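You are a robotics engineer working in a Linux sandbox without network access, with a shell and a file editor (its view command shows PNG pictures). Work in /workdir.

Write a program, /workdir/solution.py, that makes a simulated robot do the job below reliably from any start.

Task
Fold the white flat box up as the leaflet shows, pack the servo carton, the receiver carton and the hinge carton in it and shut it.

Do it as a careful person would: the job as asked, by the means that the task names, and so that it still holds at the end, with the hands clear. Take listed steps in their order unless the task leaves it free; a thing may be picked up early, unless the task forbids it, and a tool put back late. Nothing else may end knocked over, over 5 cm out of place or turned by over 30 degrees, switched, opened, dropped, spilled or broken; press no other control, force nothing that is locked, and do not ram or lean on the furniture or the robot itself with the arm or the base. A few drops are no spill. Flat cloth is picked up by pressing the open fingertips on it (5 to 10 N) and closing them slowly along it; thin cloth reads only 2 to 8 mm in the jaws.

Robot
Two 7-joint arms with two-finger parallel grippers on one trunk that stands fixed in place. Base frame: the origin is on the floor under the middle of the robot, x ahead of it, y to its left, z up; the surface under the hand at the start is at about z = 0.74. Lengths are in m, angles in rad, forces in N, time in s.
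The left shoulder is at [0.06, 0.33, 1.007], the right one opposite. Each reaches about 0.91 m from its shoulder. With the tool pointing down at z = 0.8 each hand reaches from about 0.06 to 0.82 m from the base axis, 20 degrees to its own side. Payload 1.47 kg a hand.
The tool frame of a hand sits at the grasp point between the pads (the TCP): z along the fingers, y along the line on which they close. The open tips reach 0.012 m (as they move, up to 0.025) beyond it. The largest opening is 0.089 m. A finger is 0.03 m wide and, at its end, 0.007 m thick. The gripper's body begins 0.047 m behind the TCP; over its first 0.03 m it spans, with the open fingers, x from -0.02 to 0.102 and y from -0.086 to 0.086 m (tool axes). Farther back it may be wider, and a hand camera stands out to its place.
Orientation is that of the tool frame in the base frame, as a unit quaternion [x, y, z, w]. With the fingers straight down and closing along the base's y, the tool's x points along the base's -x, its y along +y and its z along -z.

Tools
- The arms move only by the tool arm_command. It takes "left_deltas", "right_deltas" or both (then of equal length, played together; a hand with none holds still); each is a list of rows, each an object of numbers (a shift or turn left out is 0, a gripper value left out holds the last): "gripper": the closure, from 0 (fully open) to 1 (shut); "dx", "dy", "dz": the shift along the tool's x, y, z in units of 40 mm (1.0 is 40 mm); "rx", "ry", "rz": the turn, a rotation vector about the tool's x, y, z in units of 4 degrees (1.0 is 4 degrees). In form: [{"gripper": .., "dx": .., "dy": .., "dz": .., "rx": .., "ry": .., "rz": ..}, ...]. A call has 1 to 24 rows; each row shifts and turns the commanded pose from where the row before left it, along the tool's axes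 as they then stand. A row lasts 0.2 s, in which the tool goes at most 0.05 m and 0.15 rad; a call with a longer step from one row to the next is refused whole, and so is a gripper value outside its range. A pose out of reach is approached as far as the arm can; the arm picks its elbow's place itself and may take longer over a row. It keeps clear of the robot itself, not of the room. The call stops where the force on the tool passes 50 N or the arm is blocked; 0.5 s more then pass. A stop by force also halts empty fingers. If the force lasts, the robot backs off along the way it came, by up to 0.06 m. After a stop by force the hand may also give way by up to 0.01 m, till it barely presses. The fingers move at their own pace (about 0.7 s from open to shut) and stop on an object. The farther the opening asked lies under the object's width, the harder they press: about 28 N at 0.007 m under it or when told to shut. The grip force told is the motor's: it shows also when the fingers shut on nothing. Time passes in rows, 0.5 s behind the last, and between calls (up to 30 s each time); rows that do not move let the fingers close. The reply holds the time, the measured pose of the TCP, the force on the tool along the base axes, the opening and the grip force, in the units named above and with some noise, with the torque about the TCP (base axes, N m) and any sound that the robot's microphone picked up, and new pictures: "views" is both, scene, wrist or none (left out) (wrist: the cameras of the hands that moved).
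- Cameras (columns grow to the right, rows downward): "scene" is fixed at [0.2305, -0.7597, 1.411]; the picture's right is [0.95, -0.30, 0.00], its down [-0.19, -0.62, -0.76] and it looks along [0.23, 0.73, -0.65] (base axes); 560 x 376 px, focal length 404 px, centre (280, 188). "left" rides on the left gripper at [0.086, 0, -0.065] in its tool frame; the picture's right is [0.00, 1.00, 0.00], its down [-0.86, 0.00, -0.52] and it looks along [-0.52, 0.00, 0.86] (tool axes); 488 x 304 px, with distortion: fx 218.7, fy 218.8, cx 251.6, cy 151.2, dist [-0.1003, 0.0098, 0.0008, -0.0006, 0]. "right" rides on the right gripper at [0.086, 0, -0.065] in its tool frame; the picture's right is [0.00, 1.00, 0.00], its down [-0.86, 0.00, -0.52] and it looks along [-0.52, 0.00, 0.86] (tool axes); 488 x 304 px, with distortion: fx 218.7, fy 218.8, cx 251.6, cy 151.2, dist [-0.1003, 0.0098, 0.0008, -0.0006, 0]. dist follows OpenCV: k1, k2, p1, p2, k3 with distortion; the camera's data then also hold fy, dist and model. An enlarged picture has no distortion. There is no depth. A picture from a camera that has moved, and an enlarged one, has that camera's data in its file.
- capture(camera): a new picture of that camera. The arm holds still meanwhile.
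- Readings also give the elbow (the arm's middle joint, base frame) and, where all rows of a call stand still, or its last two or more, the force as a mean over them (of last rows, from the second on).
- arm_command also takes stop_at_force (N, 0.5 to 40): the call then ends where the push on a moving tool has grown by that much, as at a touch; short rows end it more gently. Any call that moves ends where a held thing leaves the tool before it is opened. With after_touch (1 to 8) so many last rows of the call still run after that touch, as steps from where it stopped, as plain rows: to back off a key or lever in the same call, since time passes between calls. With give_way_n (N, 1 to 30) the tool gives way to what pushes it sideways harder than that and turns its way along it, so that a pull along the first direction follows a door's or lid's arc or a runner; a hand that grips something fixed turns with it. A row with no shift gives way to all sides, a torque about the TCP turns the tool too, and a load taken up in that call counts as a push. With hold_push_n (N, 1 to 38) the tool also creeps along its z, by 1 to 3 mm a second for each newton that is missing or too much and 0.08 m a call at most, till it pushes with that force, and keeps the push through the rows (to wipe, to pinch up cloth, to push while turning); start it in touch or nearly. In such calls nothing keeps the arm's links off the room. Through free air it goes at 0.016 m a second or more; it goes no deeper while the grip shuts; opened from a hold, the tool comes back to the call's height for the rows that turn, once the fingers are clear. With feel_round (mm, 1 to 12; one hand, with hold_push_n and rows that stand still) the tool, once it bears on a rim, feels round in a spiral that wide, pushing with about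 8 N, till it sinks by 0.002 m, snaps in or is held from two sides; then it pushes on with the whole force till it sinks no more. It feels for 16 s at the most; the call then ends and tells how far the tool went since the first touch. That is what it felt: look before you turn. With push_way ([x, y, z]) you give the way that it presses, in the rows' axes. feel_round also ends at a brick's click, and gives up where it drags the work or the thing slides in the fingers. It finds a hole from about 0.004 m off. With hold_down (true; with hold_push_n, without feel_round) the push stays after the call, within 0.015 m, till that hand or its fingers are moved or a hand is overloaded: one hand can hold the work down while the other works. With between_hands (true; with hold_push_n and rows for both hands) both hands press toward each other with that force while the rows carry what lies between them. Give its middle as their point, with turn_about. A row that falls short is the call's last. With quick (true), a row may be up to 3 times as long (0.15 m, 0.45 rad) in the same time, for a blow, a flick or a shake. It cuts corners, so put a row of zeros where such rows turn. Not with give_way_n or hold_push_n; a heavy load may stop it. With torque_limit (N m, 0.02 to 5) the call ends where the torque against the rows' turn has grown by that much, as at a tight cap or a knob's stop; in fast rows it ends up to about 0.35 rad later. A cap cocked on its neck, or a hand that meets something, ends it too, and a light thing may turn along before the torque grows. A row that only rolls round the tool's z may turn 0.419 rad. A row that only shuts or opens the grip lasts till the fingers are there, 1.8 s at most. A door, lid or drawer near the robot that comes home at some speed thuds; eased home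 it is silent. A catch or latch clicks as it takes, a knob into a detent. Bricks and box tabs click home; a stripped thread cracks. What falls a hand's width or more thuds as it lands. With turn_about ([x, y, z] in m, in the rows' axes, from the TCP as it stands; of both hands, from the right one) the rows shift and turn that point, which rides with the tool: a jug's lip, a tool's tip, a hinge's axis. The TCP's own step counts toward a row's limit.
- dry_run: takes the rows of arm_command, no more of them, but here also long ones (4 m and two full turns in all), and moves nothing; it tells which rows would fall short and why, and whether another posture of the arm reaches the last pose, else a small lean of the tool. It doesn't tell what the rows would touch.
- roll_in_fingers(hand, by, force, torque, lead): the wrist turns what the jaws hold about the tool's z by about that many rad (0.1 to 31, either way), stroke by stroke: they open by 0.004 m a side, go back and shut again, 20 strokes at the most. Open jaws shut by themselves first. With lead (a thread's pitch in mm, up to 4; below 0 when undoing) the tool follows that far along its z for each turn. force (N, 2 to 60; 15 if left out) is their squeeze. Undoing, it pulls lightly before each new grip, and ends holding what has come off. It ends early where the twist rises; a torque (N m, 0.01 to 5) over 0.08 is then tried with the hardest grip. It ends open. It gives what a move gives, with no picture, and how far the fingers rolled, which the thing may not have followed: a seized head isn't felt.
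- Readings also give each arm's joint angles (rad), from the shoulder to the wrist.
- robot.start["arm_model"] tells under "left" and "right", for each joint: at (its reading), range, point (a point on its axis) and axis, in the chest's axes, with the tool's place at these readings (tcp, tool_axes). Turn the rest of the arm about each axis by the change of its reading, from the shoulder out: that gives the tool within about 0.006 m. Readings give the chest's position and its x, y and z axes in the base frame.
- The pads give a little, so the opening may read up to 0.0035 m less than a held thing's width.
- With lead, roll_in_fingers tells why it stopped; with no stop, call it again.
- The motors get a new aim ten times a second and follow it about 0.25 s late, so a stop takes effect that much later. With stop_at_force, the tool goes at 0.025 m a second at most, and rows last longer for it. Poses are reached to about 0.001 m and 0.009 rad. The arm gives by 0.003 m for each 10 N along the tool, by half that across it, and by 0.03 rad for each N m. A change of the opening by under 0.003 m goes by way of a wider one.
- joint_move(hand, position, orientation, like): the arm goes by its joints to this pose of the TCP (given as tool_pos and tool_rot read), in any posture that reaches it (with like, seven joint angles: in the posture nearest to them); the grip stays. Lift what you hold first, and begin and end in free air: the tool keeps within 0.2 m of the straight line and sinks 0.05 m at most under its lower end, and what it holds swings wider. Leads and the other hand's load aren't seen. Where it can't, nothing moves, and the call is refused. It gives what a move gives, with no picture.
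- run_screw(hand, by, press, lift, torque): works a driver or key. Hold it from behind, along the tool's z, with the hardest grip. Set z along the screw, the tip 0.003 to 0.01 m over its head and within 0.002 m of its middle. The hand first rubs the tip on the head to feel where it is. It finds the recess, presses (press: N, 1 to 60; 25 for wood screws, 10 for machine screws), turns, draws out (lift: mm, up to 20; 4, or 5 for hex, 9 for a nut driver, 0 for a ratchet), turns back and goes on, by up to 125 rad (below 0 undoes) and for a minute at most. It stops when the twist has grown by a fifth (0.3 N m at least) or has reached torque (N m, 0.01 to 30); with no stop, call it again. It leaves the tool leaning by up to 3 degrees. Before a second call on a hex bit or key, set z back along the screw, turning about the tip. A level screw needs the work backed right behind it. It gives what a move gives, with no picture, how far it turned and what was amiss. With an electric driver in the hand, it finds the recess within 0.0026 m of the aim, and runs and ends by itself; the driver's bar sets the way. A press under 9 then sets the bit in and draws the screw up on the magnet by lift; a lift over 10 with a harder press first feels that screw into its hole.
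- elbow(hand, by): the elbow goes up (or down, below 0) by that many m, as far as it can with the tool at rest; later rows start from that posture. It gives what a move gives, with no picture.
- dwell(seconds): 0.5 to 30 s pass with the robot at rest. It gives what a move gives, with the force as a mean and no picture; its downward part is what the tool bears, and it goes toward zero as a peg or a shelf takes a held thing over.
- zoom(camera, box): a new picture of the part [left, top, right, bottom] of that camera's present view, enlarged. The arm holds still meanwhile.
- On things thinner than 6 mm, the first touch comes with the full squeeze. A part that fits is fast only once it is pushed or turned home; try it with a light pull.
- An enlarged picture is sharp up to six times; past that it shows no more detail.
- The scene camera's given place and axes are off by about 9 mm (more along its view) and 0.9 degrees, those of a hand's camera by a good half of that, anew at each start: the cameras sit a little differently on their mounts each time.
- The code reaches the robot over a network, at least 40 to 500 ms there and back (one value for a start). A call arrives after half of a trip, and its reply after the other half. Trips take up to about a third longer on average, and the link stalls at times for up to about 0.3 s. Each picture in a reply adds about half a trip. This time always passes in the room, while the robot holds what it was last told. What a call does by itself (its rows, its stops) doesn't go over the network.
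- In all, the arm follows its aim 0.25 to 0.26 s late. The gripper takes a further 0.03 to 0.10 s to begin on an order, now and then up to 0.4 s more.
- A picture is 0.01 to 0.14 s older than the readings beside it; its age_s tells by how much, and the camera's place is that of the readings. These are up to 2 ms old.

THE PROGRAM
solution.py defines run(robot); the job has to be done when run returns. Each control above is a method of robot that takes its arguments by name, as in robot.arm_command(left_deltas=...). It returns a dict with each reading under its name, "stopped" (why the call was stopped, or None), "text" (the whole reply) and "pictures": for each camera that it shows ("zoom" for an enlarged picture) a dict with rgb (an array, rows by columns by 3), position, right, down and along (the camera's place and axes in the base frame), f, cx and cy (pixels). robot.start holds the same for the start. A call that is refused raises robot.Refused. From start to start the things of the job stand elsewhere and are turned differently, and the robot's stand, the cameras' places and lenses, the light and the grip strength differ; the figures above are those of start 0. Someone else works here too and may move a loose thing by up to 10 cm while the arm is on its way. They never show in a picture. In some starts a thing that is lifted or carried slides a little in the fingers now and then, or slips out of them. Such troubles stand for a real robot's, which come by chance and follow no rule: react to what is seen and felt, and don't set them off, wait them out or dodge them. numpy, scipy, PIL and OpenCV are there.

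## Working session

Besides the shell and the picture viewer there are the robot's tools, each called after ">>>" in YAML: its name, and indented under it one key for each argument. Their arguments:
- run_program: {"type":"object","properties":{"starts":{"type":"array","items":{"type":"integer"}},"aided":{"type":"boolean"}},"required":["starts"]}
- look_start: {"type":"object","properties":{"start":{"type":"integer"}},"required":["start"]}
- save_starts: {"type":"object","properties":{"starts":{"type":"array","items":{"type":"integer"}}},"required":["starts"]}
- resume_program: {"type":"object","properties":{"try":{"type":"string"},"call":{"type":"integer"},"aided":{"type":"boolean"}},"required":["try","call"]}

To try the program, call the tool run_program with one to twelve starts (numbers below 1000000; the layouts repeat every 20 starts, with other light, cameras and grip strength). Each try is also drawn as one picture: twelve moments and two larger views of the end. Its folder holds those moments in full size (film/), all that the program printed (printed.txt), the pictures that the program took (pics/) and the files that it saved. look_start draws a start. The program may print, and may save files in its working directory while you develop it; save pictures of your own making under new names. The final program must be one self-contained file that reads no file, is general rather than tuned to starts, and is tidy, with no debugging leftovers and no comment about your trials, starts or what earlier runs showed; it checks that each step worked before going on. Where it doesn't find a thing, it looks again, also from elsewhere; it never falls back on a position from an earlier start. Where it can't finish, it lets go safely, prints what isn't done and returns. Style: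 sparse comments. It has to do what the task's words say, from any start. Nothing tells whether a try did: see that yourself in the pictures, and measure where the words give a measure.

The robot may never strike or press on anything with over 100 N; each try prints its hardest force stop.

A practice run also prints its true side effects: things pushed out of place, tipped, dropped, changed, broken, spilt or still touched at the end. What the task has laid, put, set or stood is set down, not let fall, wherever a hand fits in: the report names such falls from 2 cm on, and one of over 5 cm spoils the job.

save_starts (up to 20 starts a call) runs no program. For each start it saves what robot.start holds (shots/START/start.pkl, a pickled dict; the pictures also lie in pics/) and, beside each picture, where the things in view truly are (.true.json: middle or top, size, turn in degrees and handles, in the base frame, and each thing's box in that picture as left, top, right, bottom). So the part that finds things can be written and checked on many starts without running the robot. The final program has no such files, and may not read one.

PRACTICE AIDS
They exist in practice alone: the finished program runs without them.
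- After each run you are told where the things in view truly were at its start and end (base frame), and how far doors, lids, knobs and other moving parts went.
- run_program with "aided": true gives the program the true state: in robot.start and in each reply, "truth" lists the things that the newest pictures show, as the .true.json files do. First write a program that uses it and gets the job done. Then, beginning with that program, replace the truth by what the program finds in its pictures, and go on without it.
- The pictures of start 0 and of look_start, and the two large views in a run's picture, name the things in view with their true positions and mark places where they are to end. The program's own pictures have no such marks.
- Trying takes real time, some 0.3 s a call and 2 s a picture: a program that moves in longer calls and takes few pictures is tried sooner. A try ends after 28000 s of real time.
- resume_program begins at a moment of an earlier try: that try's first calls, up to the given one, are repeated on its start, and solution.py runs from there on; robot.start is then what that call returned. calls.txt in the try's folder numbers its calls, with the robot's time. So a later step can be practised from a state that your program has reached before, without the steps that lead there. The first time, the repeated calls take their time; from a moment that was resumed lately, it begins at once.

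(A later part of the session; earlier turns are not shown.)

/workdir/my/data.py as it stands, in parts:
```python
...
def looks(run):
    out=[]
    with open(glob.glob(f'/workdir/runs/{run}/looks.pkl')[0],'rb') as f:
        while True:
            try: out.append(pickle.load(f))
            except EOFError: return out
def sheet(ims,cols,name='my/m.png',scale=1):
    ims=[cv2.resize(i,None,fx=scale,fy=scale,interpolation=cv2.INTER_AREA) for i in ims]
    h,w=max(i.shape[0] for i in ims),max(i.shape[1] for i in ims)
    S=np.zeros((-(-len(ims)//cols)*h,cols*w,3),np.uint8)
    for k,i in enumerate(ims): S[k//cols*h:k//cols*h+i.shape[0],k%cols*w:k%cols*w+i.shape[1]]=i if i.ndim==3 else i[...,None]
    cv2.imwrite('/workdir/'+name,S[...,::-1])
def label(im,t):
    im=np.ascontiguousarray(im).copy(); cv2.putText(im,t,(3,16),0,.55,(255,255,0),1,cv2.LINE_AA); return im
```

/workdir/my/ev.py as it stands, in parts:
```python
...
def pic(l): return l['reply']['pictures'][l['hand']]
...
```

```bash
cd /workdir && cat src/b_vision.py; cat src/z_truth.py; cat src/z_debug.py; cat my/r_whole.py
```

```text
def mirrored(*half):
    return [*half, *[(-x, y) for x, y in half[::-1]]]


def cut_pattern():
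    """For each panel: its parent, the heading and distance of its crease, and its flat outline."""
    panels = {
        "floor": (None, 0, 0, mirrored((96.5, -81.7), (96.5, 81.7))),
        "front": ("floor", 90, 81.7, mirrored((96.5, 81.7), (96.5, 134.7))),
        "top": ("front", 90, 134.7, mirrored((93.5, 134.7), (93.5, 141.4))),
        "inner": ("top", 90, 141.4, mirrored((93.5, 141.4), (91, 192), (70, 192), (68, 195), (35, 195), (33, 192))),
        "back": ("floor", -90, 81.7, mirrored((96.5, -134.5), (96.5, -81.7))),
        "lid": ("back", -90, 134.5, mirrored((92.6, -287.4), (92.6, -134.5))),
        "flap": ("lid", -90, 287.4, mirrored((76, -331.7), (88, -287.4)))}
    side = np.array([(96.5, -78.3), (149.8, -78.3), (149.8, 78.3), (96.5, 78.3)])
    ear = np.array([(99.3, 78.3), (148, 78.3), (148, 118), (137.5, 138), (99.3, 138)])
    wing = np.array([(92.6, -282.2), (137.5, -264.2), (137.5, -190.5), (128, -172.3), (119, -158.7), (110, -149.2),
                     (101, -143.4), (92.6, -141.5)])
    for sx in (-1, 1):
        panels["side", sx] = ("floor", 90 - 90 * sx, 96.5, (side * (sx, 1))[::sx])
        panels["wing", sx] = ("lid", 90 - 90 * sx, 92.6, (wing * (sx, 1))[::sx])
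        for sy in (-1, 1):
            panels["ear", sx, sy] = (("side", sx), 90 * sy, 78.3, (ear * (sx, sy))[::sx * sy])
    return panels


class Box:
    """Where the box lies, and how far each crease is bent."""

    def __init__(self):
        self.panels = cut_pattern()
        self.origin, self.yaw = vec(0, 0, TABLE), 0.0
        self.bend = dict.fromkeys(self.panels, 0.0)
        self.slack = dict.fromkeys(self.panels, 0.2)
        self.sheet = np.full((1400, 1400), 255, np.uint8)
        rim = []
        for k, (*_, outline) in enumerate(self.panels.values()):
            corners = np.c_[outline, np.zeros(len(outline))]
            cv2.fillPoly(self.sheet, [np.round(2 * corners[:, :2] + 700).astype(np.int32)], k)
            for a, b in zip(corners, np.roll(corners, -1, 0)):
                length = np.linalg.norm(b - a)
                n = int(length / 5)
                rim += [(k, a + (b - a) * (i + 0.5) / n, np.cross(b - a, Z) / length) for i in range(n)]
        self.owner, self.rim, self.outward = map(np.array, zip(*rim))
        self.cut = self.panel_at(self.rim + self.outward) == 255

    @property
    def axes(self):
        return turn(Z, self.yaw)

    def place(self, point):
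        return self.origin + point @ self.axes.T

    def expect(self, panel, bend, slack=12.0):
        self.bend[panel], self.slack[panel] = bend, slack

    def panel_at(self, flat):
        cell = np.clip(np.round(2 * flat[:, :2] + 700), 0, 1399).astype(int)
        return self.sheet[cell[:, 1], cell[:, 0]]

    @property
    def state(self):
        return np.r_[self.origin[:2], self.yaw, list(self.bend.values())]

    @state.setter
    def state(self, values):
        self.origin, self.yaw = vec(*values[:2], TABLE), values[2]
        self.bend = dict(zip(self.panels, values[3:]))

    def frames(self, state):
        """The rotations and shifts that take the panels from the flat pattern into the room."""
        frames = {"floor": (turn(Z, state[2]), vec(*state[:2], TABLE + 1.5))}
        for (name, (parent, out, distance, _)), bend in zip(self.panels.items(), state[3:]):
            if parent:
                axes, shift = frames[parent]
                bent = axes @ turn(heading(out - 90), bend)
                frames[name] = bent, shift + (axes - bent) @ heading(out) * distance
        return [np.array(part) for part in zip(*frames.values())]

    def nearest_card(self, eye, points):
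        """How far toward each rim point, as a fraction, a ray first meets another panel."""
        nearest = np.full(len(points), np.inf)
        for k, (axes, shift) in enumerate(zip(*self.frames(self.state))):
            start, rays = (eye - shift) @ axes, (points - eye) @ axes
            share = -start[2] / (rays[:, 2] + 1e-9)
            hit = (self.panel_at(start + share[:, None] * rays) == k) & (share > 0) & (self.owner != k)
            nearest[hit] = np.minimum(nearest, share)[hit]
        return nearest

    def edges(self, eye):
        """What shows from there: the outline against the table, and raised cut edges seen face on.

        Gives each point's panel, its flat place, the direction across the edge and its kind."""
        axes, shift = (part[self.owner] for part in self.frames(self.state))
        points = np.einsum("nij,nj->ni", axes, self.rim) + shift
        sight = np.einsum("nji,nj->ni", axes, points - eye)
        ahead = np.sum(sight * self.outward, 1)
        across = (self.outward * sight[:, 2:] - Z * ahead[:, None]) * np.sign(sight[:, 2:])
        across /= np.linalg.norm(across, axis=1, keepdims=True) + 1e-9
        aside = np.einsum("nij,nj->ni", axes, across)
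        outline = np.all([np.isinf(self.nearest_card(eye, points + d * aside)) for d in (1.0, 3.5, 7.0)], 0)
        ridge = (self.cut & (ahead < 0) & (np.abs(across[:, 2]) > 0.65) & (points[:, 2] > TABLE + 10)
                 & (self.nearest_card(eye, points) > 0.997))
        brink = self.rim + 1.5 * np.where(self.cut[:, None], Z * np.sign(across), across)
        index = np.r_[np.flatnonzero(outline), np.flatnonzero(ridge)]
        return (self.owner[index], np.vstack([brink[outline], self.rim[ridge]]), aside[index],
                np.arange(len(index)) >= outline.sum())


class View:
    """A picture from a hand's camera. Card is warmer in colour than the table, however it is lit."""

    def __init__(self, hand, picture, mount, table=None):
        self.hand, self.picture, self.mount = hand, picture, mount
        self.position = 1000 * vec(*picture["position"])
        self.axes = np.array([picture[key] for key in ("right", "down", "along")], float).T
        self.rgb = cv2.GaussianBlur(np.asarray(picture["rgb"], np.float32), (0, 0), 0.8) + 2
        warmth, light = np.log(self.rgb[..., 0] / self.rgb[..., 2]), self.rgb.max(2)
        if table is None:
            lit = light > 0.4 * np.percentile(light, 90)
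            level = np.percentile(warmth[lit], 10)
            for _ in range(4):
                near = lit & (np.abs(warmth - level) < 0.045)
                level = np.median(warmth[near])
            table = level, np.median(light[near])
        self.table = table
        self.warmth = np.where(light > 248, np.maximum(warmth - table[0], 0.15), warmth - table[0]).astype("f4")
        self.light = (light / table[1]).astype("f4")

    @property
    def eye(self):
        return self.position + self.axes @ self.mount[:3]

    def project(self, points, mount=None):
        mount, lens = self.mount if mount is None else mount, self.picture
        local = ((points - self.position) @ self.axes - mount[:3]) @ turn(mount[3:], 1)
        depth = np.maximum(local[..., 2], 1)
        x, y = local[..., 0] / depth, local[..., 1] / depth
        k1, k2, p1, p2, k3 = lens.get("dist", np.zeros(5))
        r2 = x * x + y * y
        gain = 1 + r2 * (k1 + r2 * (k2 + r2 * k3)) + 2 * (p1 * y + p2 * x)
        return np.stack([lens["cx"] + lens["f"] * (x * gain + p2 * r2),
                         lens["cy"] + lens.get("fy", lens["f"]) * (y * gain + p1 * r2)], -1)

    @staticmethod
    def sample(image, pixels):
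        return cv2.remap(image, np.clip(pixels, -9, 9999).astype("f4"), None, cv2.INTER_LINEAR, borderValue=np.nan)

    def search(self, pixels, normals, ridge, reach):
        """How far along each normal the edge really lies, and whether the place is open to view."""
        offsets = np.arange(-reach - 5, reach + 6)
        lines = pixels[:, None] + offsets[:, None] * normals[:, None]
        along = normals[:, None, ::-1] * (1, -1)
        warmth, light = (np.mean([self.sample(image, lines + d * along) for d in (-1.5, 0, 1.5)], 0)
                         for image in (self.warmth, self.light))

        def at(values, d):
            return values[:, 4 + d:values.shape[1] - 4 + d]

        glow = warmth * light
        step = (at(glow, -1) - at(glow, 1)) / at(light, -3)
        is_step = ((at(warmth, -3) > at(warmth, 3) + 0.06) & (at(warmth, 3) < 0.11) & (at(warmth, -3) > 0.07)
                   & (at(warmth, 3) > -0.1) & (at(light, -4) > 0.45))
        crest = at(warmth, 0) - np.maximum(at(warmth, -4), at(warmth, 4))
        is_crest = (crest > 0.04) & (at(warmth, 0) > 0.2) & (np.minimum(at(light, -4), at(light, 4)) > 0.3)
        shape = np.where(ridge[:, None], at(warmth, 0), at(glow, -1) - at(glow, 1))
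        strength = np.where(ridge[:, None], crest * is_crest, step * is_step)[:, 1:-1]
        before, here, after = shape[:, :-2], shape[:, 1:-1], shape[:, 2:]
        with np.errstate(all="ignore"):
            place = offsets[5:-5] + 0.5 * (before - after) / (before - 2 * here + after)
        peak = (here > before) & (here >= after) & (strength > 0.015)
        score = np.where(peak, np.minimum(strength, 0.1) / (1 + (2 * offsets[5:-5] / reach) ** 2), 0)
        best = np.arange(len(pixels)), score.argmax(1)
        return np.where(score[best] > 0, place[best], np.nan), light[:, reach + 1:reach + 10].min(1) > 0.42


class Eyes:
    """Keeps the box's model in line with what the hands' cameras show."""

    def __init__(self, rig, box):
        self.rig, self.box = rig, box
        self.mounts = {hand: np.zeros(6) for hand in HANDS}
        self.tables = {}

    def view(self, hand, picture):
        view = View(hand, picture, self.mounts[hand], self.tables.get(hand))
        self.tables[hand] = view.table
        return view

    def look(self, hand):
        return self.view(hand, self.rig.robot.capture(camera=hand)["pictures"][hand])

    def scan(self, view, span, twist):
        """Tries the box's outline at every place and turn near its supposed one."""
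        box = self.box
        owner, flat, aside, ridge = box.edges(view.eye)
        axes, shift = (part[owner] for part in box.frames(box.state))
        points = (np.einsum("nij,nj->ni", axes, flat) + shift - box.origin)[~ridge][::4]
        aside = aside[~ridge][::4]
        card = cv2.blur(((view.warmth > 0.08) & (view.light > 0.55)).astype("f4"), (3, 3))
        grid = np.stack(np.meshgrid(*[np.arange(-s, s + 1, 10) for s in span], [0]), -1).reshape(-1, 1, 3) + box.origin
        best = -np.inf, box.origin, box.yaw
        for yaw in np.arange(-twist, twist + 1, 3):
            inside, outside = (np.nan_to_num(view.sample(card, view.project(grid + (points + d * aside) @ turn(Z, yaw).T)),
                                             nan=float(d > 0)) for d in (-8, 8))
            score = np.sum(inside * (1 - outside), 1)
            if score.max() > best[0]:
                best = score.max(), grid[score.argmax(), 0], box.yaw + yaw
        _, box.origin, box.yaw = best

    def fit(self, views, drift=5.0, calibrate=False):
        """Fits the box, and if asked the cameras' mounts. Gives the share of its edges that were found."""
        box, n = self.box, len(self.box.state)
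        prior = np.r_[box.state, *self.mounts.values()]
        spread = np.r_[drift, drift, drift / 3, list(box.slack.values()), np.tile([5, 5, 8, 0.6, 0.6, 0.6], 2) * calibrate]
        free, values = np.flatnonzero(spread > 0.25), prior.copy()

        def points(values, owner, flat):
            axes, shift = (part[owner] for part in box.frames(values[:n]))
            return np.einsum("nij,nj->ni", axes, flat) + shift

        def misses(values):
            mounts = dict(zip(HANDS, values[n:].reshape(2, 6)))
            return np.concatenate([np.sum((view.project(points(values, *model), mounts[view.hand]) - target) * normal, 1)
                                   for view, model, target, normal in matches])

        for reach in (26, 18, 12, 7, 4, 4):
            matches, open_to_view = [], []
            for view in views:
                owner, flat, aside, ridge = box.edges(view.eye)
                spots = points(values, owner, flat)
                pixels = view.project(spots)
                along = view.project(spots + np.cross(aside, spots - view.eye) / 300) - pixels
                normals = along[:, ::-1] * (-1, 1) / (np.linalg.norm(along, axis=1, keepdims=True) + 1e-9)
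                offset, clear = view.search(pixels, normals, ridge, reach)
                seen = np.isfinite(offset)
                matches.append((view, (owner[seen], flat[seen]), (pixels + offset[:, None] * normals)[seen], normals[seen]))
                open_to_view.append(seen | clear)
                view.debug = pixels, normals, offset, clear, ridge, owner, flat, spots
            miss = misses(values)
            slopes = np.stack([(misses(values + 0.01 * np.eye(len(values))[k]) - miss) / 0.01 for k in free], 1)
            change, stiff = np.zeros(len(free)), np.diag(spread[free] ** -2.0)
            for width in np.geomspace(reach / 2, max(reach / 6, 0.8), 6):
                weight = 0.25 / (1 + ((miss + slopes @ change) / width) ** 2) ** 2
                normal = slopes.T @ (weight[:, None] * slopes) + stiff
                change = np.linalg.solve(normal, stiff @ (prior - values)[free] - slopes.T @ (weight * miss))
            values[free] += change
            box.state = values[:n]
            for hand, mount in zip(HANDS, values[n:].reshape(2, 6)):
                self.mounts[hand][:] = mount
        spread[free] = np.sqrt(np.diag(np.linalg.inv(normal)))
        self.doubt = dict(zip(["x", "y", "yaw", *box.panels], spread))
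        found = np.sum(np.abs(miss + slopes @ change) < 2)
        return found / max(np.concatenate(open_to_view).sum(), 40)

HALF = [(75, -331.5), (87, -287.5), (92.6, -280), (137.5, -262), (137.5, -137.5), (150, -78), (150, 78), (137.5, 137.5), (93, 141), (90.5, 193.7)]
BLANK = np.array(HALF + [(-x, y) for x, y in HALF[::-1]])
TRAY = np.array(HALF[:5] + [(98, -82), (98, 83.2), (-98, 83.2), (-98, -82)] + [(-x, y) for x, y in HALF[4::-1]])
SIZES = {"servo": (56, 36, 20), "receiver": (58, 36, 18), "hinge": (52, 32, 18)}
class Box:
    def place(self, p): return self.origin + p @ self.axes.T
    @property
    def axes(self): return turn(Z, self.yaw)
class Carton:
    def corners(self):
        return self.centre + np.array([(a * self.size[0] / 2, b * self.size[1] / 2, 0) for a in (-1, 0, 1) for b in (-1, 1)]) @ turn(Z, self.yaw).T
LOOKS = []
class Eyes:
    def __init__(self, rig, box):
        self.rig, self.box = rig, box
        self.cartons = {}; self.edge = 250
        self.update()
        self.sc = rig.robot.capture(camera='scene')['pictures']['scene']
        self.update()
    def update(self):
        T = truth(self.rig.robot.last)
        if 'aileron servo' in T: self.edge = T['aileron servo']['centre'][0] * 1000 - 127
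        for n in SIZES:
            if n + ' carton' in T:
                c = self.cartons[n] = Carton(); t = T[n + ' carton']
                c.centre, c.yaw, c.size = 1000 * vec(*t['centre']), t['yaw'], SIZES[n]
        if 'box' not in T: return False
        b = T['box']
        self.box.origin = vec(b['centre'][0] * 1000, b['centre'][1] * 1000, TABLE); yaw = b['yaw'] % 360 - 180
        if 'lid' in T:
            d = vec(*T['lid']['centre']) - b['centre']
            if np.hypot(*d[:2]) > .15: yaw = np.clip(np.degrees(np.arctan2(d[0], -d[1])), yaw - .5, yaw + .5)
        self.box.yaw = yaw
        return True
    def snap(self, y=0, half=190):
        try: zoom_at(self.rig.robot, 'scene', self.sc, self.box.place(vec(0, y, 30)), half)
        except Exception: self.rig.robot.capture(camera='scene')
    def track(self, hand):
        rep = self.rig.robot.capture(camera=hand)
        f = sys._getframe(1); tags = []
        while f and f.f_code.co_name != 'run': tags.append(f.f_code.co_name); f = f.f_back
        if not self.update():
            self.snap(-60, 230); self.update()
        note(None, 'look %d' % len(LOOKS))
        LOOKS.append(dict(tag='/'.join(tags[::-1]), call=self.rig.robot.n, hand=hand, reply=rep, state={k: v for k, v in self.rig.reply.items() if k not in ("pictures", "truth")}, seen=dict(_seen), box=(*self.box.origin[:2], self.box.yaw)))
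        with open('looks.pkl', 'ab') as o: pickle.dump(LOOKS[-1], o)

# ---------------- debugging only
import builtins, time, pickle
np.set_printoptions(suppress=True, precision=1, linewidth=200)
_log = open('log.txt', 'w')
def print(*a, **k):
    builtins.print(*a, **k, file=_log); _log.flush()
def truth(rep):
    return {t['name'].replace('white flat box ', '').replace('white flat ', ''): t for t in rep.get('truth', [])}
def ang(rep):
    T = truth(rep)
    return ' '.join(f"{''.join(w[0] for w in n.split())}={t['now']:.0f}" for n, t in sorted(T.items()) if 'now' in t and abs(t['now']) > 0.6) + (f" box {T['box']['centre']} {(T['box']['yaw'])%360-180} tilt {T['box']['tilt']}" if 'box' in T else '')
STRICT = False
class Spy:
    def __init__(s, robot):
        s.r = robot; s.start = robot.start; s.Refused = robot.Refused; s.n = 0; s.last = robot.start
    def __getattr__(s, name):
        f = getattr(s.r, name)
        def call(**k):
            try: rep = f(**k)
            except s.Refused as e:
                print('   REFUSED', name, str(e)[:200]); raise
            s.n += 1; s.last = rep
            ex = [l[:190] for l in rep['text'].split('\n') if 'click' in l or 'sound' in l or not l.startswith(('left_', 'right_', 'chest', 'time_s', 'left joints', 'right joints', 'stops so far')) and 'as much as was asked' not in l]
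            if ex and name in ('arm_command', 'joint_move', 'dwell'): 
                print('   NOTE', s.n, ex)
                if STRICT and any('limit' in l or 'out of reach' in l for l in ex): raise Failed(ex[0][:80])
            return rep
        return call
def zoom_at(robot, cam, pic, P, half):
    d = np.array(P) / 1000 - pic['position']; z = d @ pic['along']
    u = pic['cx'] + pic['f'] * (d @ pic['right']) / z; v = pic['cy'] + pic['f'] * (d @ pic['down']) / z
    w = pic['f'] * half / 1000 / z; H, W = (376, 560) if cam == 'scene' else (304, 488); h = w * H / W
    return robot.zoom(camera=cam, box=[int(max(0, u - w)), int(max(0, v - h)), int(min(W, u + w)), int(min(H, v + h))])

import sys
JOB = []
_seen = {}
def note(hand=None, tag=''):
    if not JOB: return
    j = JOB[0]; rig = j.rig; B = j.box.axes
    f = sys._getframe(1)
    while f.f_back and not (isinstance(f.f_locals.get('self'), Job) or f.f_code.co_name == 'run'): f = f.f_back
    s = f'[{rig.robot.n}] {f.f_code.co_name}:{f.f_lineno - f.f_code.co_firstlineno} {tag}'
    if hand:
        p = rig.pose(hand); fmt = lambda v: '(' + ','.join(f'{x:.1f}' for x in v) + ')'
        s += f" {hand[0]} {fmt(B.T @ (p.tip - j.box.origin))} g{p.gap:.0f} F{fmt(B.T @ rig.force(hand))}"
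    T = truth(rig.robot.last)
    now = {''.join(w[0] for w in n.split()): f"{t['now']:.0f}".replace('-0', '0') for n, t in sorted(T.items()) if 'now' in t}
    if 'box' in T: b = T['box']; now['box'] = f"{b['centre'][0]*1000:.0f},{b['centre'][1]*1000:.0f},{b['yaw']%360-180:.0f}"; now['tilt'] = f"{b['tilt']:.0f}"
    s += ' ' + ' '.join(f'{k}={v}' for k, v in now.items() if _seen.get(k, '0') != v); _seen.update(now)
    print(s)
_feel = Rig.feel
def _feel2(self, hand, *a, **k):
    F = _feel(self, hand, *a, **k); note(hand); return F
Rig.feel = _feel2
_jump = Rig.jump
def _jump2(self, hand, *a, **k):
    _jump(self, hand, *a, **k); note(None, 'jump ' + hand[0])
Rig.jump = _jump2
def begin(robot):
    j = Job(Spy(robot)); JOB.append(j); return j
def run(robot):
    t0 = time.time()
    j = begin(robot); rig = j.rig
    try:
        j.survey()
        j.fold(); note(None, 'FRONT DONE')
        j.fold_lid(); note(None, 'LID FOLDED')
        j.pack(); note(None, 'PACKED')
        j.shut()
    except (Failed, robot.Refused) as e:
        import traceback; print(traceback.format_exc()); builtins.print('FAILED', e); j.eyes.snap()
    note()
    builtins.print(_seen, round(time.time() - t0))
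```

```bash
cd /workdir && cat my/data.py my/ev.py my/ev2.py my/mont.py; ls runs | tail -20; ls runs/041_start0; nproc
```

```text
import pickle,glob,numpy as np,cv2
def looks(run):
    out=[]
    with open(glob.glob(f'/workdir/runs/{run}/looks.pkl')[0],'rb') as f:
        while True:
            try: out.append(pickle.load(f))
            except EOFError: return out
def sheet(ims,cols,name='my/m.png',scale=1):
    ims=[cv2.resize(i,None,fx=scale,fy=scale,interpolation=cv2.INTER_AREA) for i in ims]
    h,w=max(i.shape[0] for i in ims),max(i.shape[1] for i in ims)
    S=np.zeros((-(-len(ims)//cols)*h,cols*w,3),np.uint8)
    for k,i in enumerate(ims): S[k//cols*h:k//cols*h+i.shape[0],k%cols*w:k%cols*w+i.shape[1]]=i if i.ndim==3 else i[...,None]
    cv2.imwrite('/workdir/'+name,S[...,::-1])
def label(im,t):
    im=np.ascontiguousarray(im).copy(); cv2.putText(im,t,(3,16),0,.55,(255,255,0),1,cv2.LINE_AA); return im
import sys,time; sys.path.insert(0,'/workdir/my')
from data import *
exec(open('/workdir/src/a_motion.py').read()+open('/workdir/src/b_vision.py').read())
np.set_printoptions(suppress=True,precision=1,linewidth=200)
ABB={'fw':'front','wt':'top','iw':'inner','bw':'back','l':'lid','lf':'flap','ls':('side',1),'rs':('side',-1),'llw':('wing',1),'rlw':('wing',-1),'lfe':('ear',1,1),'lbe':('ear',1,-1),'rfe':('ear',-1,1),'rbe':('ear',-1,-1)}
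def pic(l): return l['reply']['pictures'][l['hand']]
def draw(v,t='',s=2):
    im=cv2.resize(v.picture['rgb'],None,fx=s,fy=s,interpolation=cv2.INTER_CUBIC)
    px,n,off,clear,ridge=v.debug[:5]
    for p,nn,o,c,r in zip(px,n,off,clear,ridge):
        if not(0<p[0]<488 and 0<p[1]<304): continue
        q=tuple(np.round((p+.5)*s-.5).astype(int).tolist())
        col=((0,255,255) if r else (0,255,0)) if abs(o)<2 else (255,0,0) if c or np.isfinite(o) else (0,0,255)
        cv2.circle(im,q,1,col,-1)
    return label(im,t)
def calibrated(L,n=8):
    box=Box(); e=Eyes(None,box); V=[e.view(l['hand'],pic(l)) for l in L[:n]]
    box.origin=vec(430,-150,TABLE); t=time.time(); e.scan(V[1],(180,220),45); s0=box.state[:3]-L[0]['box']; t1=time.time()
    q1=e.fit(V[1:2],15); s1=box.state[:3]-L[0]['box']
    q=e.fit(V,15,True)
    print('scan',s0,'fit',s1,round(q1,2),'cal',box.state[:3]-L[0]['box'],round(q,2),{h:m.round(2) for h,m in e.mounts.items()},round(t1-t,1),round(time.time()-t1,1))
    return box,e,V
if __name__=='__main__':
    for run in sys.argv[1:]:
        box,e,V=calibrated(looks(run))
    sheet([draw(v) for v in V[:6]],2)
from ev import *
import collections
rng=np.random.default_rng(0)
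def setup(box,l,noise=1):
    tr={ABB[k]:float(v) for k,v in l['seen'].items() if k in ABB}
    latched=tr.get('top',0)>75
    for p in box.panels:
        t=tr.get(p,0); loose=abs(t)>4 and not(latched and (p in('front','inner','top') or p[0]=='side' or p[0]=='ear' and p[2]>0))
        box.expect(p,t+(rng.uniform(-8,8)*noise if loose else 0),12 if loose else .2)
    box.origin=vec(*l['box'][:2],TABLE)+np.r_[rng.uniform(-6,6,2),0]*noise; box.yaw=l['box'][2]+rng.uniform(-2,2)*noise
    return tr
if __name__=='__main__':
    R=collections.defaultdict(list); acc=collections.defaultdict(list)
    for run in sys.argv[1:]:
        L=looks(run); box,e,V=calibrated(L); cnt=collections.Counter(); ims=[]; names=list(box.panels)
        for k,l in list(enumerate(L))[8:]:
            if l['tag']=='pack': continue
            tr=setup(box,l); v=e.view(l['hand'],pic(l)); q=e.fit([v])
            cnt[l['tag']]+=1; key=l['tag'][-28:],cnt[l['tag']] if 'square' not in l['tag'] else (cnt[l['tag']]-1)%3
            err=box.state[:3]-l['box']; A={a:box.bend[p]-tr[p] for a,p in ABB.items() if box.slack[p]>1 and e.doubt[p]<2.5}
            R[key].append((err,q,[e.doubt[a] for a in('x','y','yaw')],A,k))
            ims.append(draw(v,f'{k} {err} {q:.2f}',1))
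            px,n,off,clear,ridge,owner,flat,spots=v.debug; F=box.frames(box.state)[0]
            for i in np.flatnonzero(np.isfinite(off)):
                kk=np.argmin(np.linalg.norm(box.rim[:,:2]-flat[i,:2],axis=1)+99*(box.owner!=owner[i])); o=box.outward[kk].copy(); nm=names[owner[i]]; f=box.rim[kk].copy()
                if f[0]<0: f[0]*=-1; o[0]*=-1
                if nm[0]=='ear' and f[1]<0: f[1]*=-1; o[1]*=-1
                nm=nm if isinstance(nm,str) else nm[0]
                acc[nm,int(round(np.degrees(np.arctan2(o[1],o[0])))),int(round(f[:2]@o[:2])),'ridge' if ridge[i] else 'flat' if F[owner[i]][2,2]>.99 else 'up'].append(off[i]*np.linalg.norm(spots[i]-v.eye)/230)
        pickle.dump(ims,open(f'/tmp/{run}.ims','wb'))
    for key,v in R.items():
        E=np.array([x[0] for x in v]); worst={}
        for x in v:
            for a,d in x[3].items():
                if abs(d)>=abs(worst.get(a,0)): worst[a]=round(d)
        print(v[-1][4],key[0],'mean',E.mean(0),'max',np.abs(E).max(0),'sd',np.mean([x[2] for x in v],0),'q%.2f'%min(x[1] for x in v),' '.join(f'{a}{d:+d}' for a,d in worst.items()))
    print([(k,round(float(np.median(v)),1)) for k,v in sorted(acc.items()) if len(v)>60 and abs(np.median(v))>.35])
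import sys
from PIL import Image, ImageDraw
def mont(out, files, cols=3, scale=1.0):
    ims=[Image.open(f).convert('RGB') for f in files]
    ims=[i.resize((int(i.width*scale),int(i.height*scale)),Image.LANCZOS) for i in ims]
    w=max(i.width for i in ims);h=max(i.height for i in ims)
    W=Image.new('RGB',(w*cols,h*((len(ims)+cols-1)//cols)))
    for j,(i,f) in enumerate(zip(ims,files)):
        ImageDraw.Draw(i).text((3,3),f.split('/')[-1],fill=(255,255,0))
        W.paste(i,((j%cols)*w,(j//cols)*h))
    W.save(out)
if __name__=='__main__':
    mont(sys.argv[1],sys.argv[4:],int(sys.argv[2]),float(sys.argv[3]))
030_start4
031_start3
032_start3
033_start3
034_start3
035_start3
036_start0
036_start4
036_start9
037_start0
037_start4
037_start9
038_start0
039_start4
040_start4
041_start0
041_start12
041_start6
041_start9
042_start4
calls.txt
film
film.png
log.txt
looks.pkl
pics
printed.txt
solution.py
2
```

>>> save_starts:
  starts: [20,21,22,23,24,25,26,27,28,29,30,31,32,33,34,35,36,37,38,39]

```text
shots/20: start.pkl, pics/000_scene.true.json, pics/000_right.true.json, pics/000_left.true.json
shots/21: start.pkl, pics/000_scene.true.json, pics/000_right.true.json, pics/000_left.true.json
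shots/22: start.pkl, pics/000_scene.true.json, pics/000_right.true.json, pics/000_left.true.json
shots/23: start.pkl, pics/000_scene.true.json, pics/000_right.true.json, pics/000_left.true.json
shots/24: start.pkl, pics/000_scene.true.json, pics/000_right.true.json, pics/000_left.true.json
shots/25: start.pkl, pics/000_scene.true.json, pics/000_right.true.json, pics/000_left.true.json
shots/26: start.pkl, pics/000_scene.true.json, pics/000_right.true.json, pics/000_left.true.json
shots/27: start.pkl, pics/000_scene.true.json, pics/000_right.true.json, pics/000_left.true.json
shots/28: start.pkl, pics/000_scene.true.json, pics/000_right.true.json, pics/000_left.true.json
shots/29: start.pkl, pics/000_scene.true.json, pics/000_right.true.json, pics/000_left.true.json
shots/30: start.pkl, pics/000_scene.true.json, pics/000_right.true.json, pics/000_left.true.json
shots/31: start.pkl, pics/000_scene.true.json, pics/000_right.true.json, pics/000_left.true.json
shots/32: start.pkl, pics/000_scene.true.json, pics/000_right.true.json, pics/000_left.true.json
shots/33: start.pkl, pics/000_scene.true.json, pics/000_right.true.json, pics/000_left.true.json
shots/34: start.pkl, pics/000_scene.true.json, pics/000_right.true.json, pics/000_left.true.json
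shots/35: start.pkl, pics/000_scene.true.json, pics/000_right.true.json, pics/000_left.true.json
shots/36: start.pkl, pics/000_scene.true.json, pics/000_right.true.json, pics/000_left.true.json
shots/37: start.pkl, pics/000_scene.true.json, pics/000_right.true.json, pics/000_left.true.json
shots/38: start.pkl, pics/000_scene.true.json, pics/000_right.true.json, pics/000_left.true.json
shots/39: start.pkl, pics/000_scene.true.json, pics/000_right.true.json, pics/000_left.true.json
```

```bash
cd /workdir && cat > my/v1.py <<'E'
from ev import *
ims=[]
for run in ['041_start0','041_start6','041_start9','041_start12','037_start4']:
    L=looks(run)
    ims+= [label(pic(L[k])['rgb'],f'{run} {k}') for k in (0,1,6)]
sheet(ims,3)
E
cd my && python3 v1.py; cd ..; python3 my/mont.py my/m2.png 4 0.8 shots/{20..39}/pics/000_left.png
```

```text
(no output)
```

View /workdir/my/m.png

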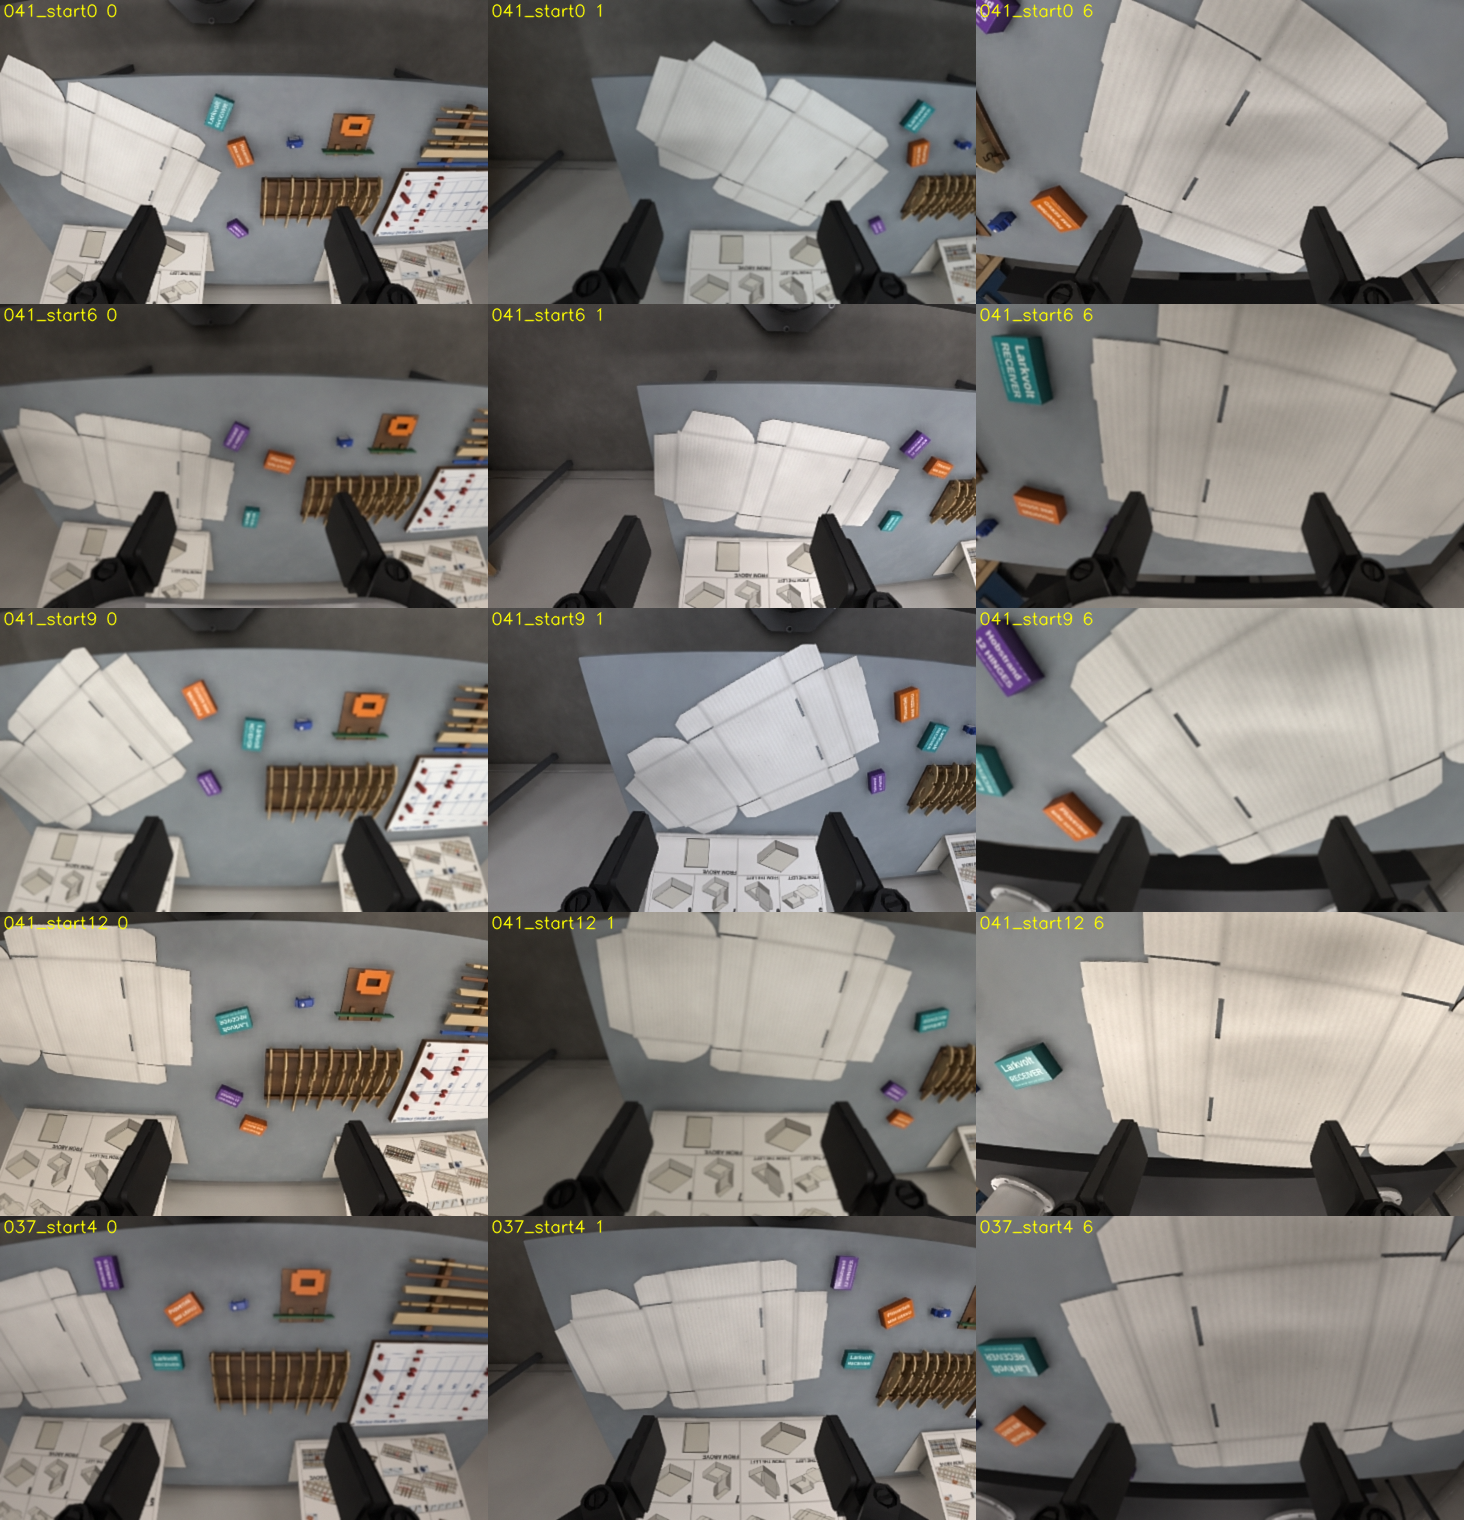

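View /workdir/my/m2.png

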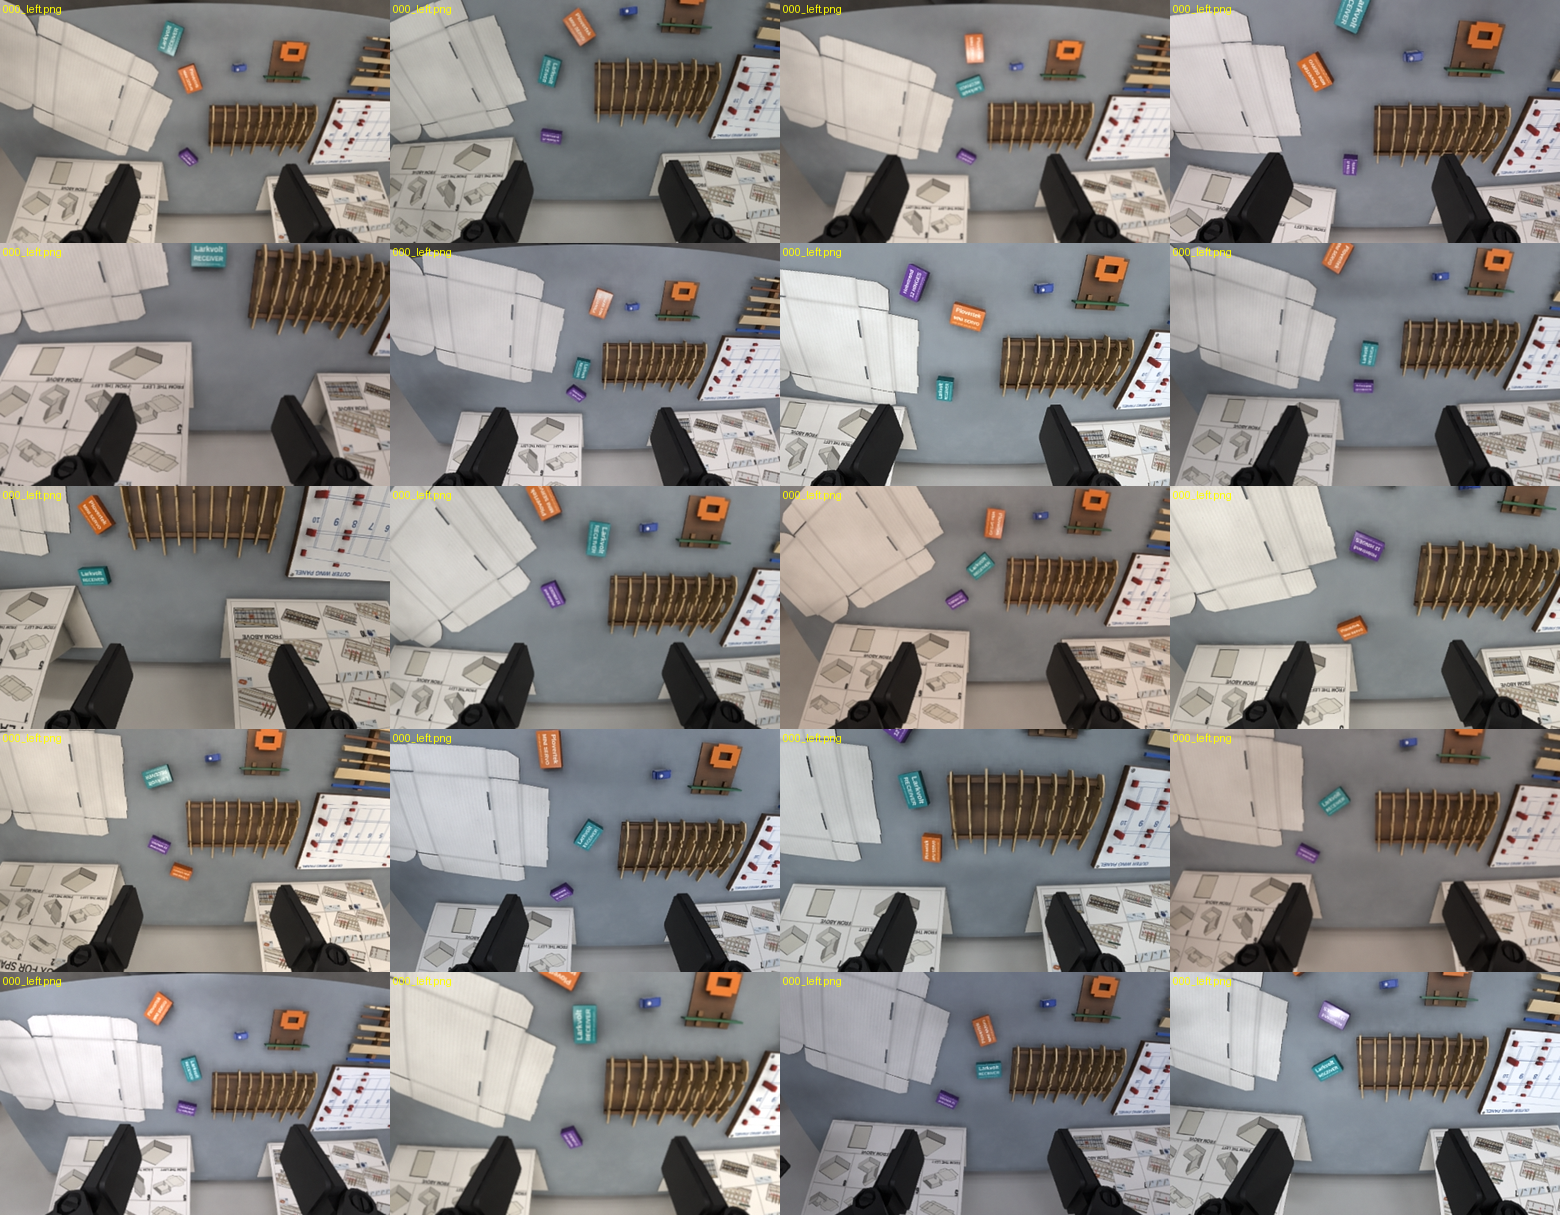

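```bash
cd /workdir && cat > my/v1.py <<'E'
from ev import *
ims=[]
for run in ['041_start12','041_start9']:
    L=looks(run)
    ims+= [label(pic(l)['rgb'],f'{run} {k}') for k,l in enumerate(L) if l['tag'].startswith('pack')][:12]
sheet(ims,4,scale=.8)
E
cd my && python3 v1.py
```

```text
(no output)
```

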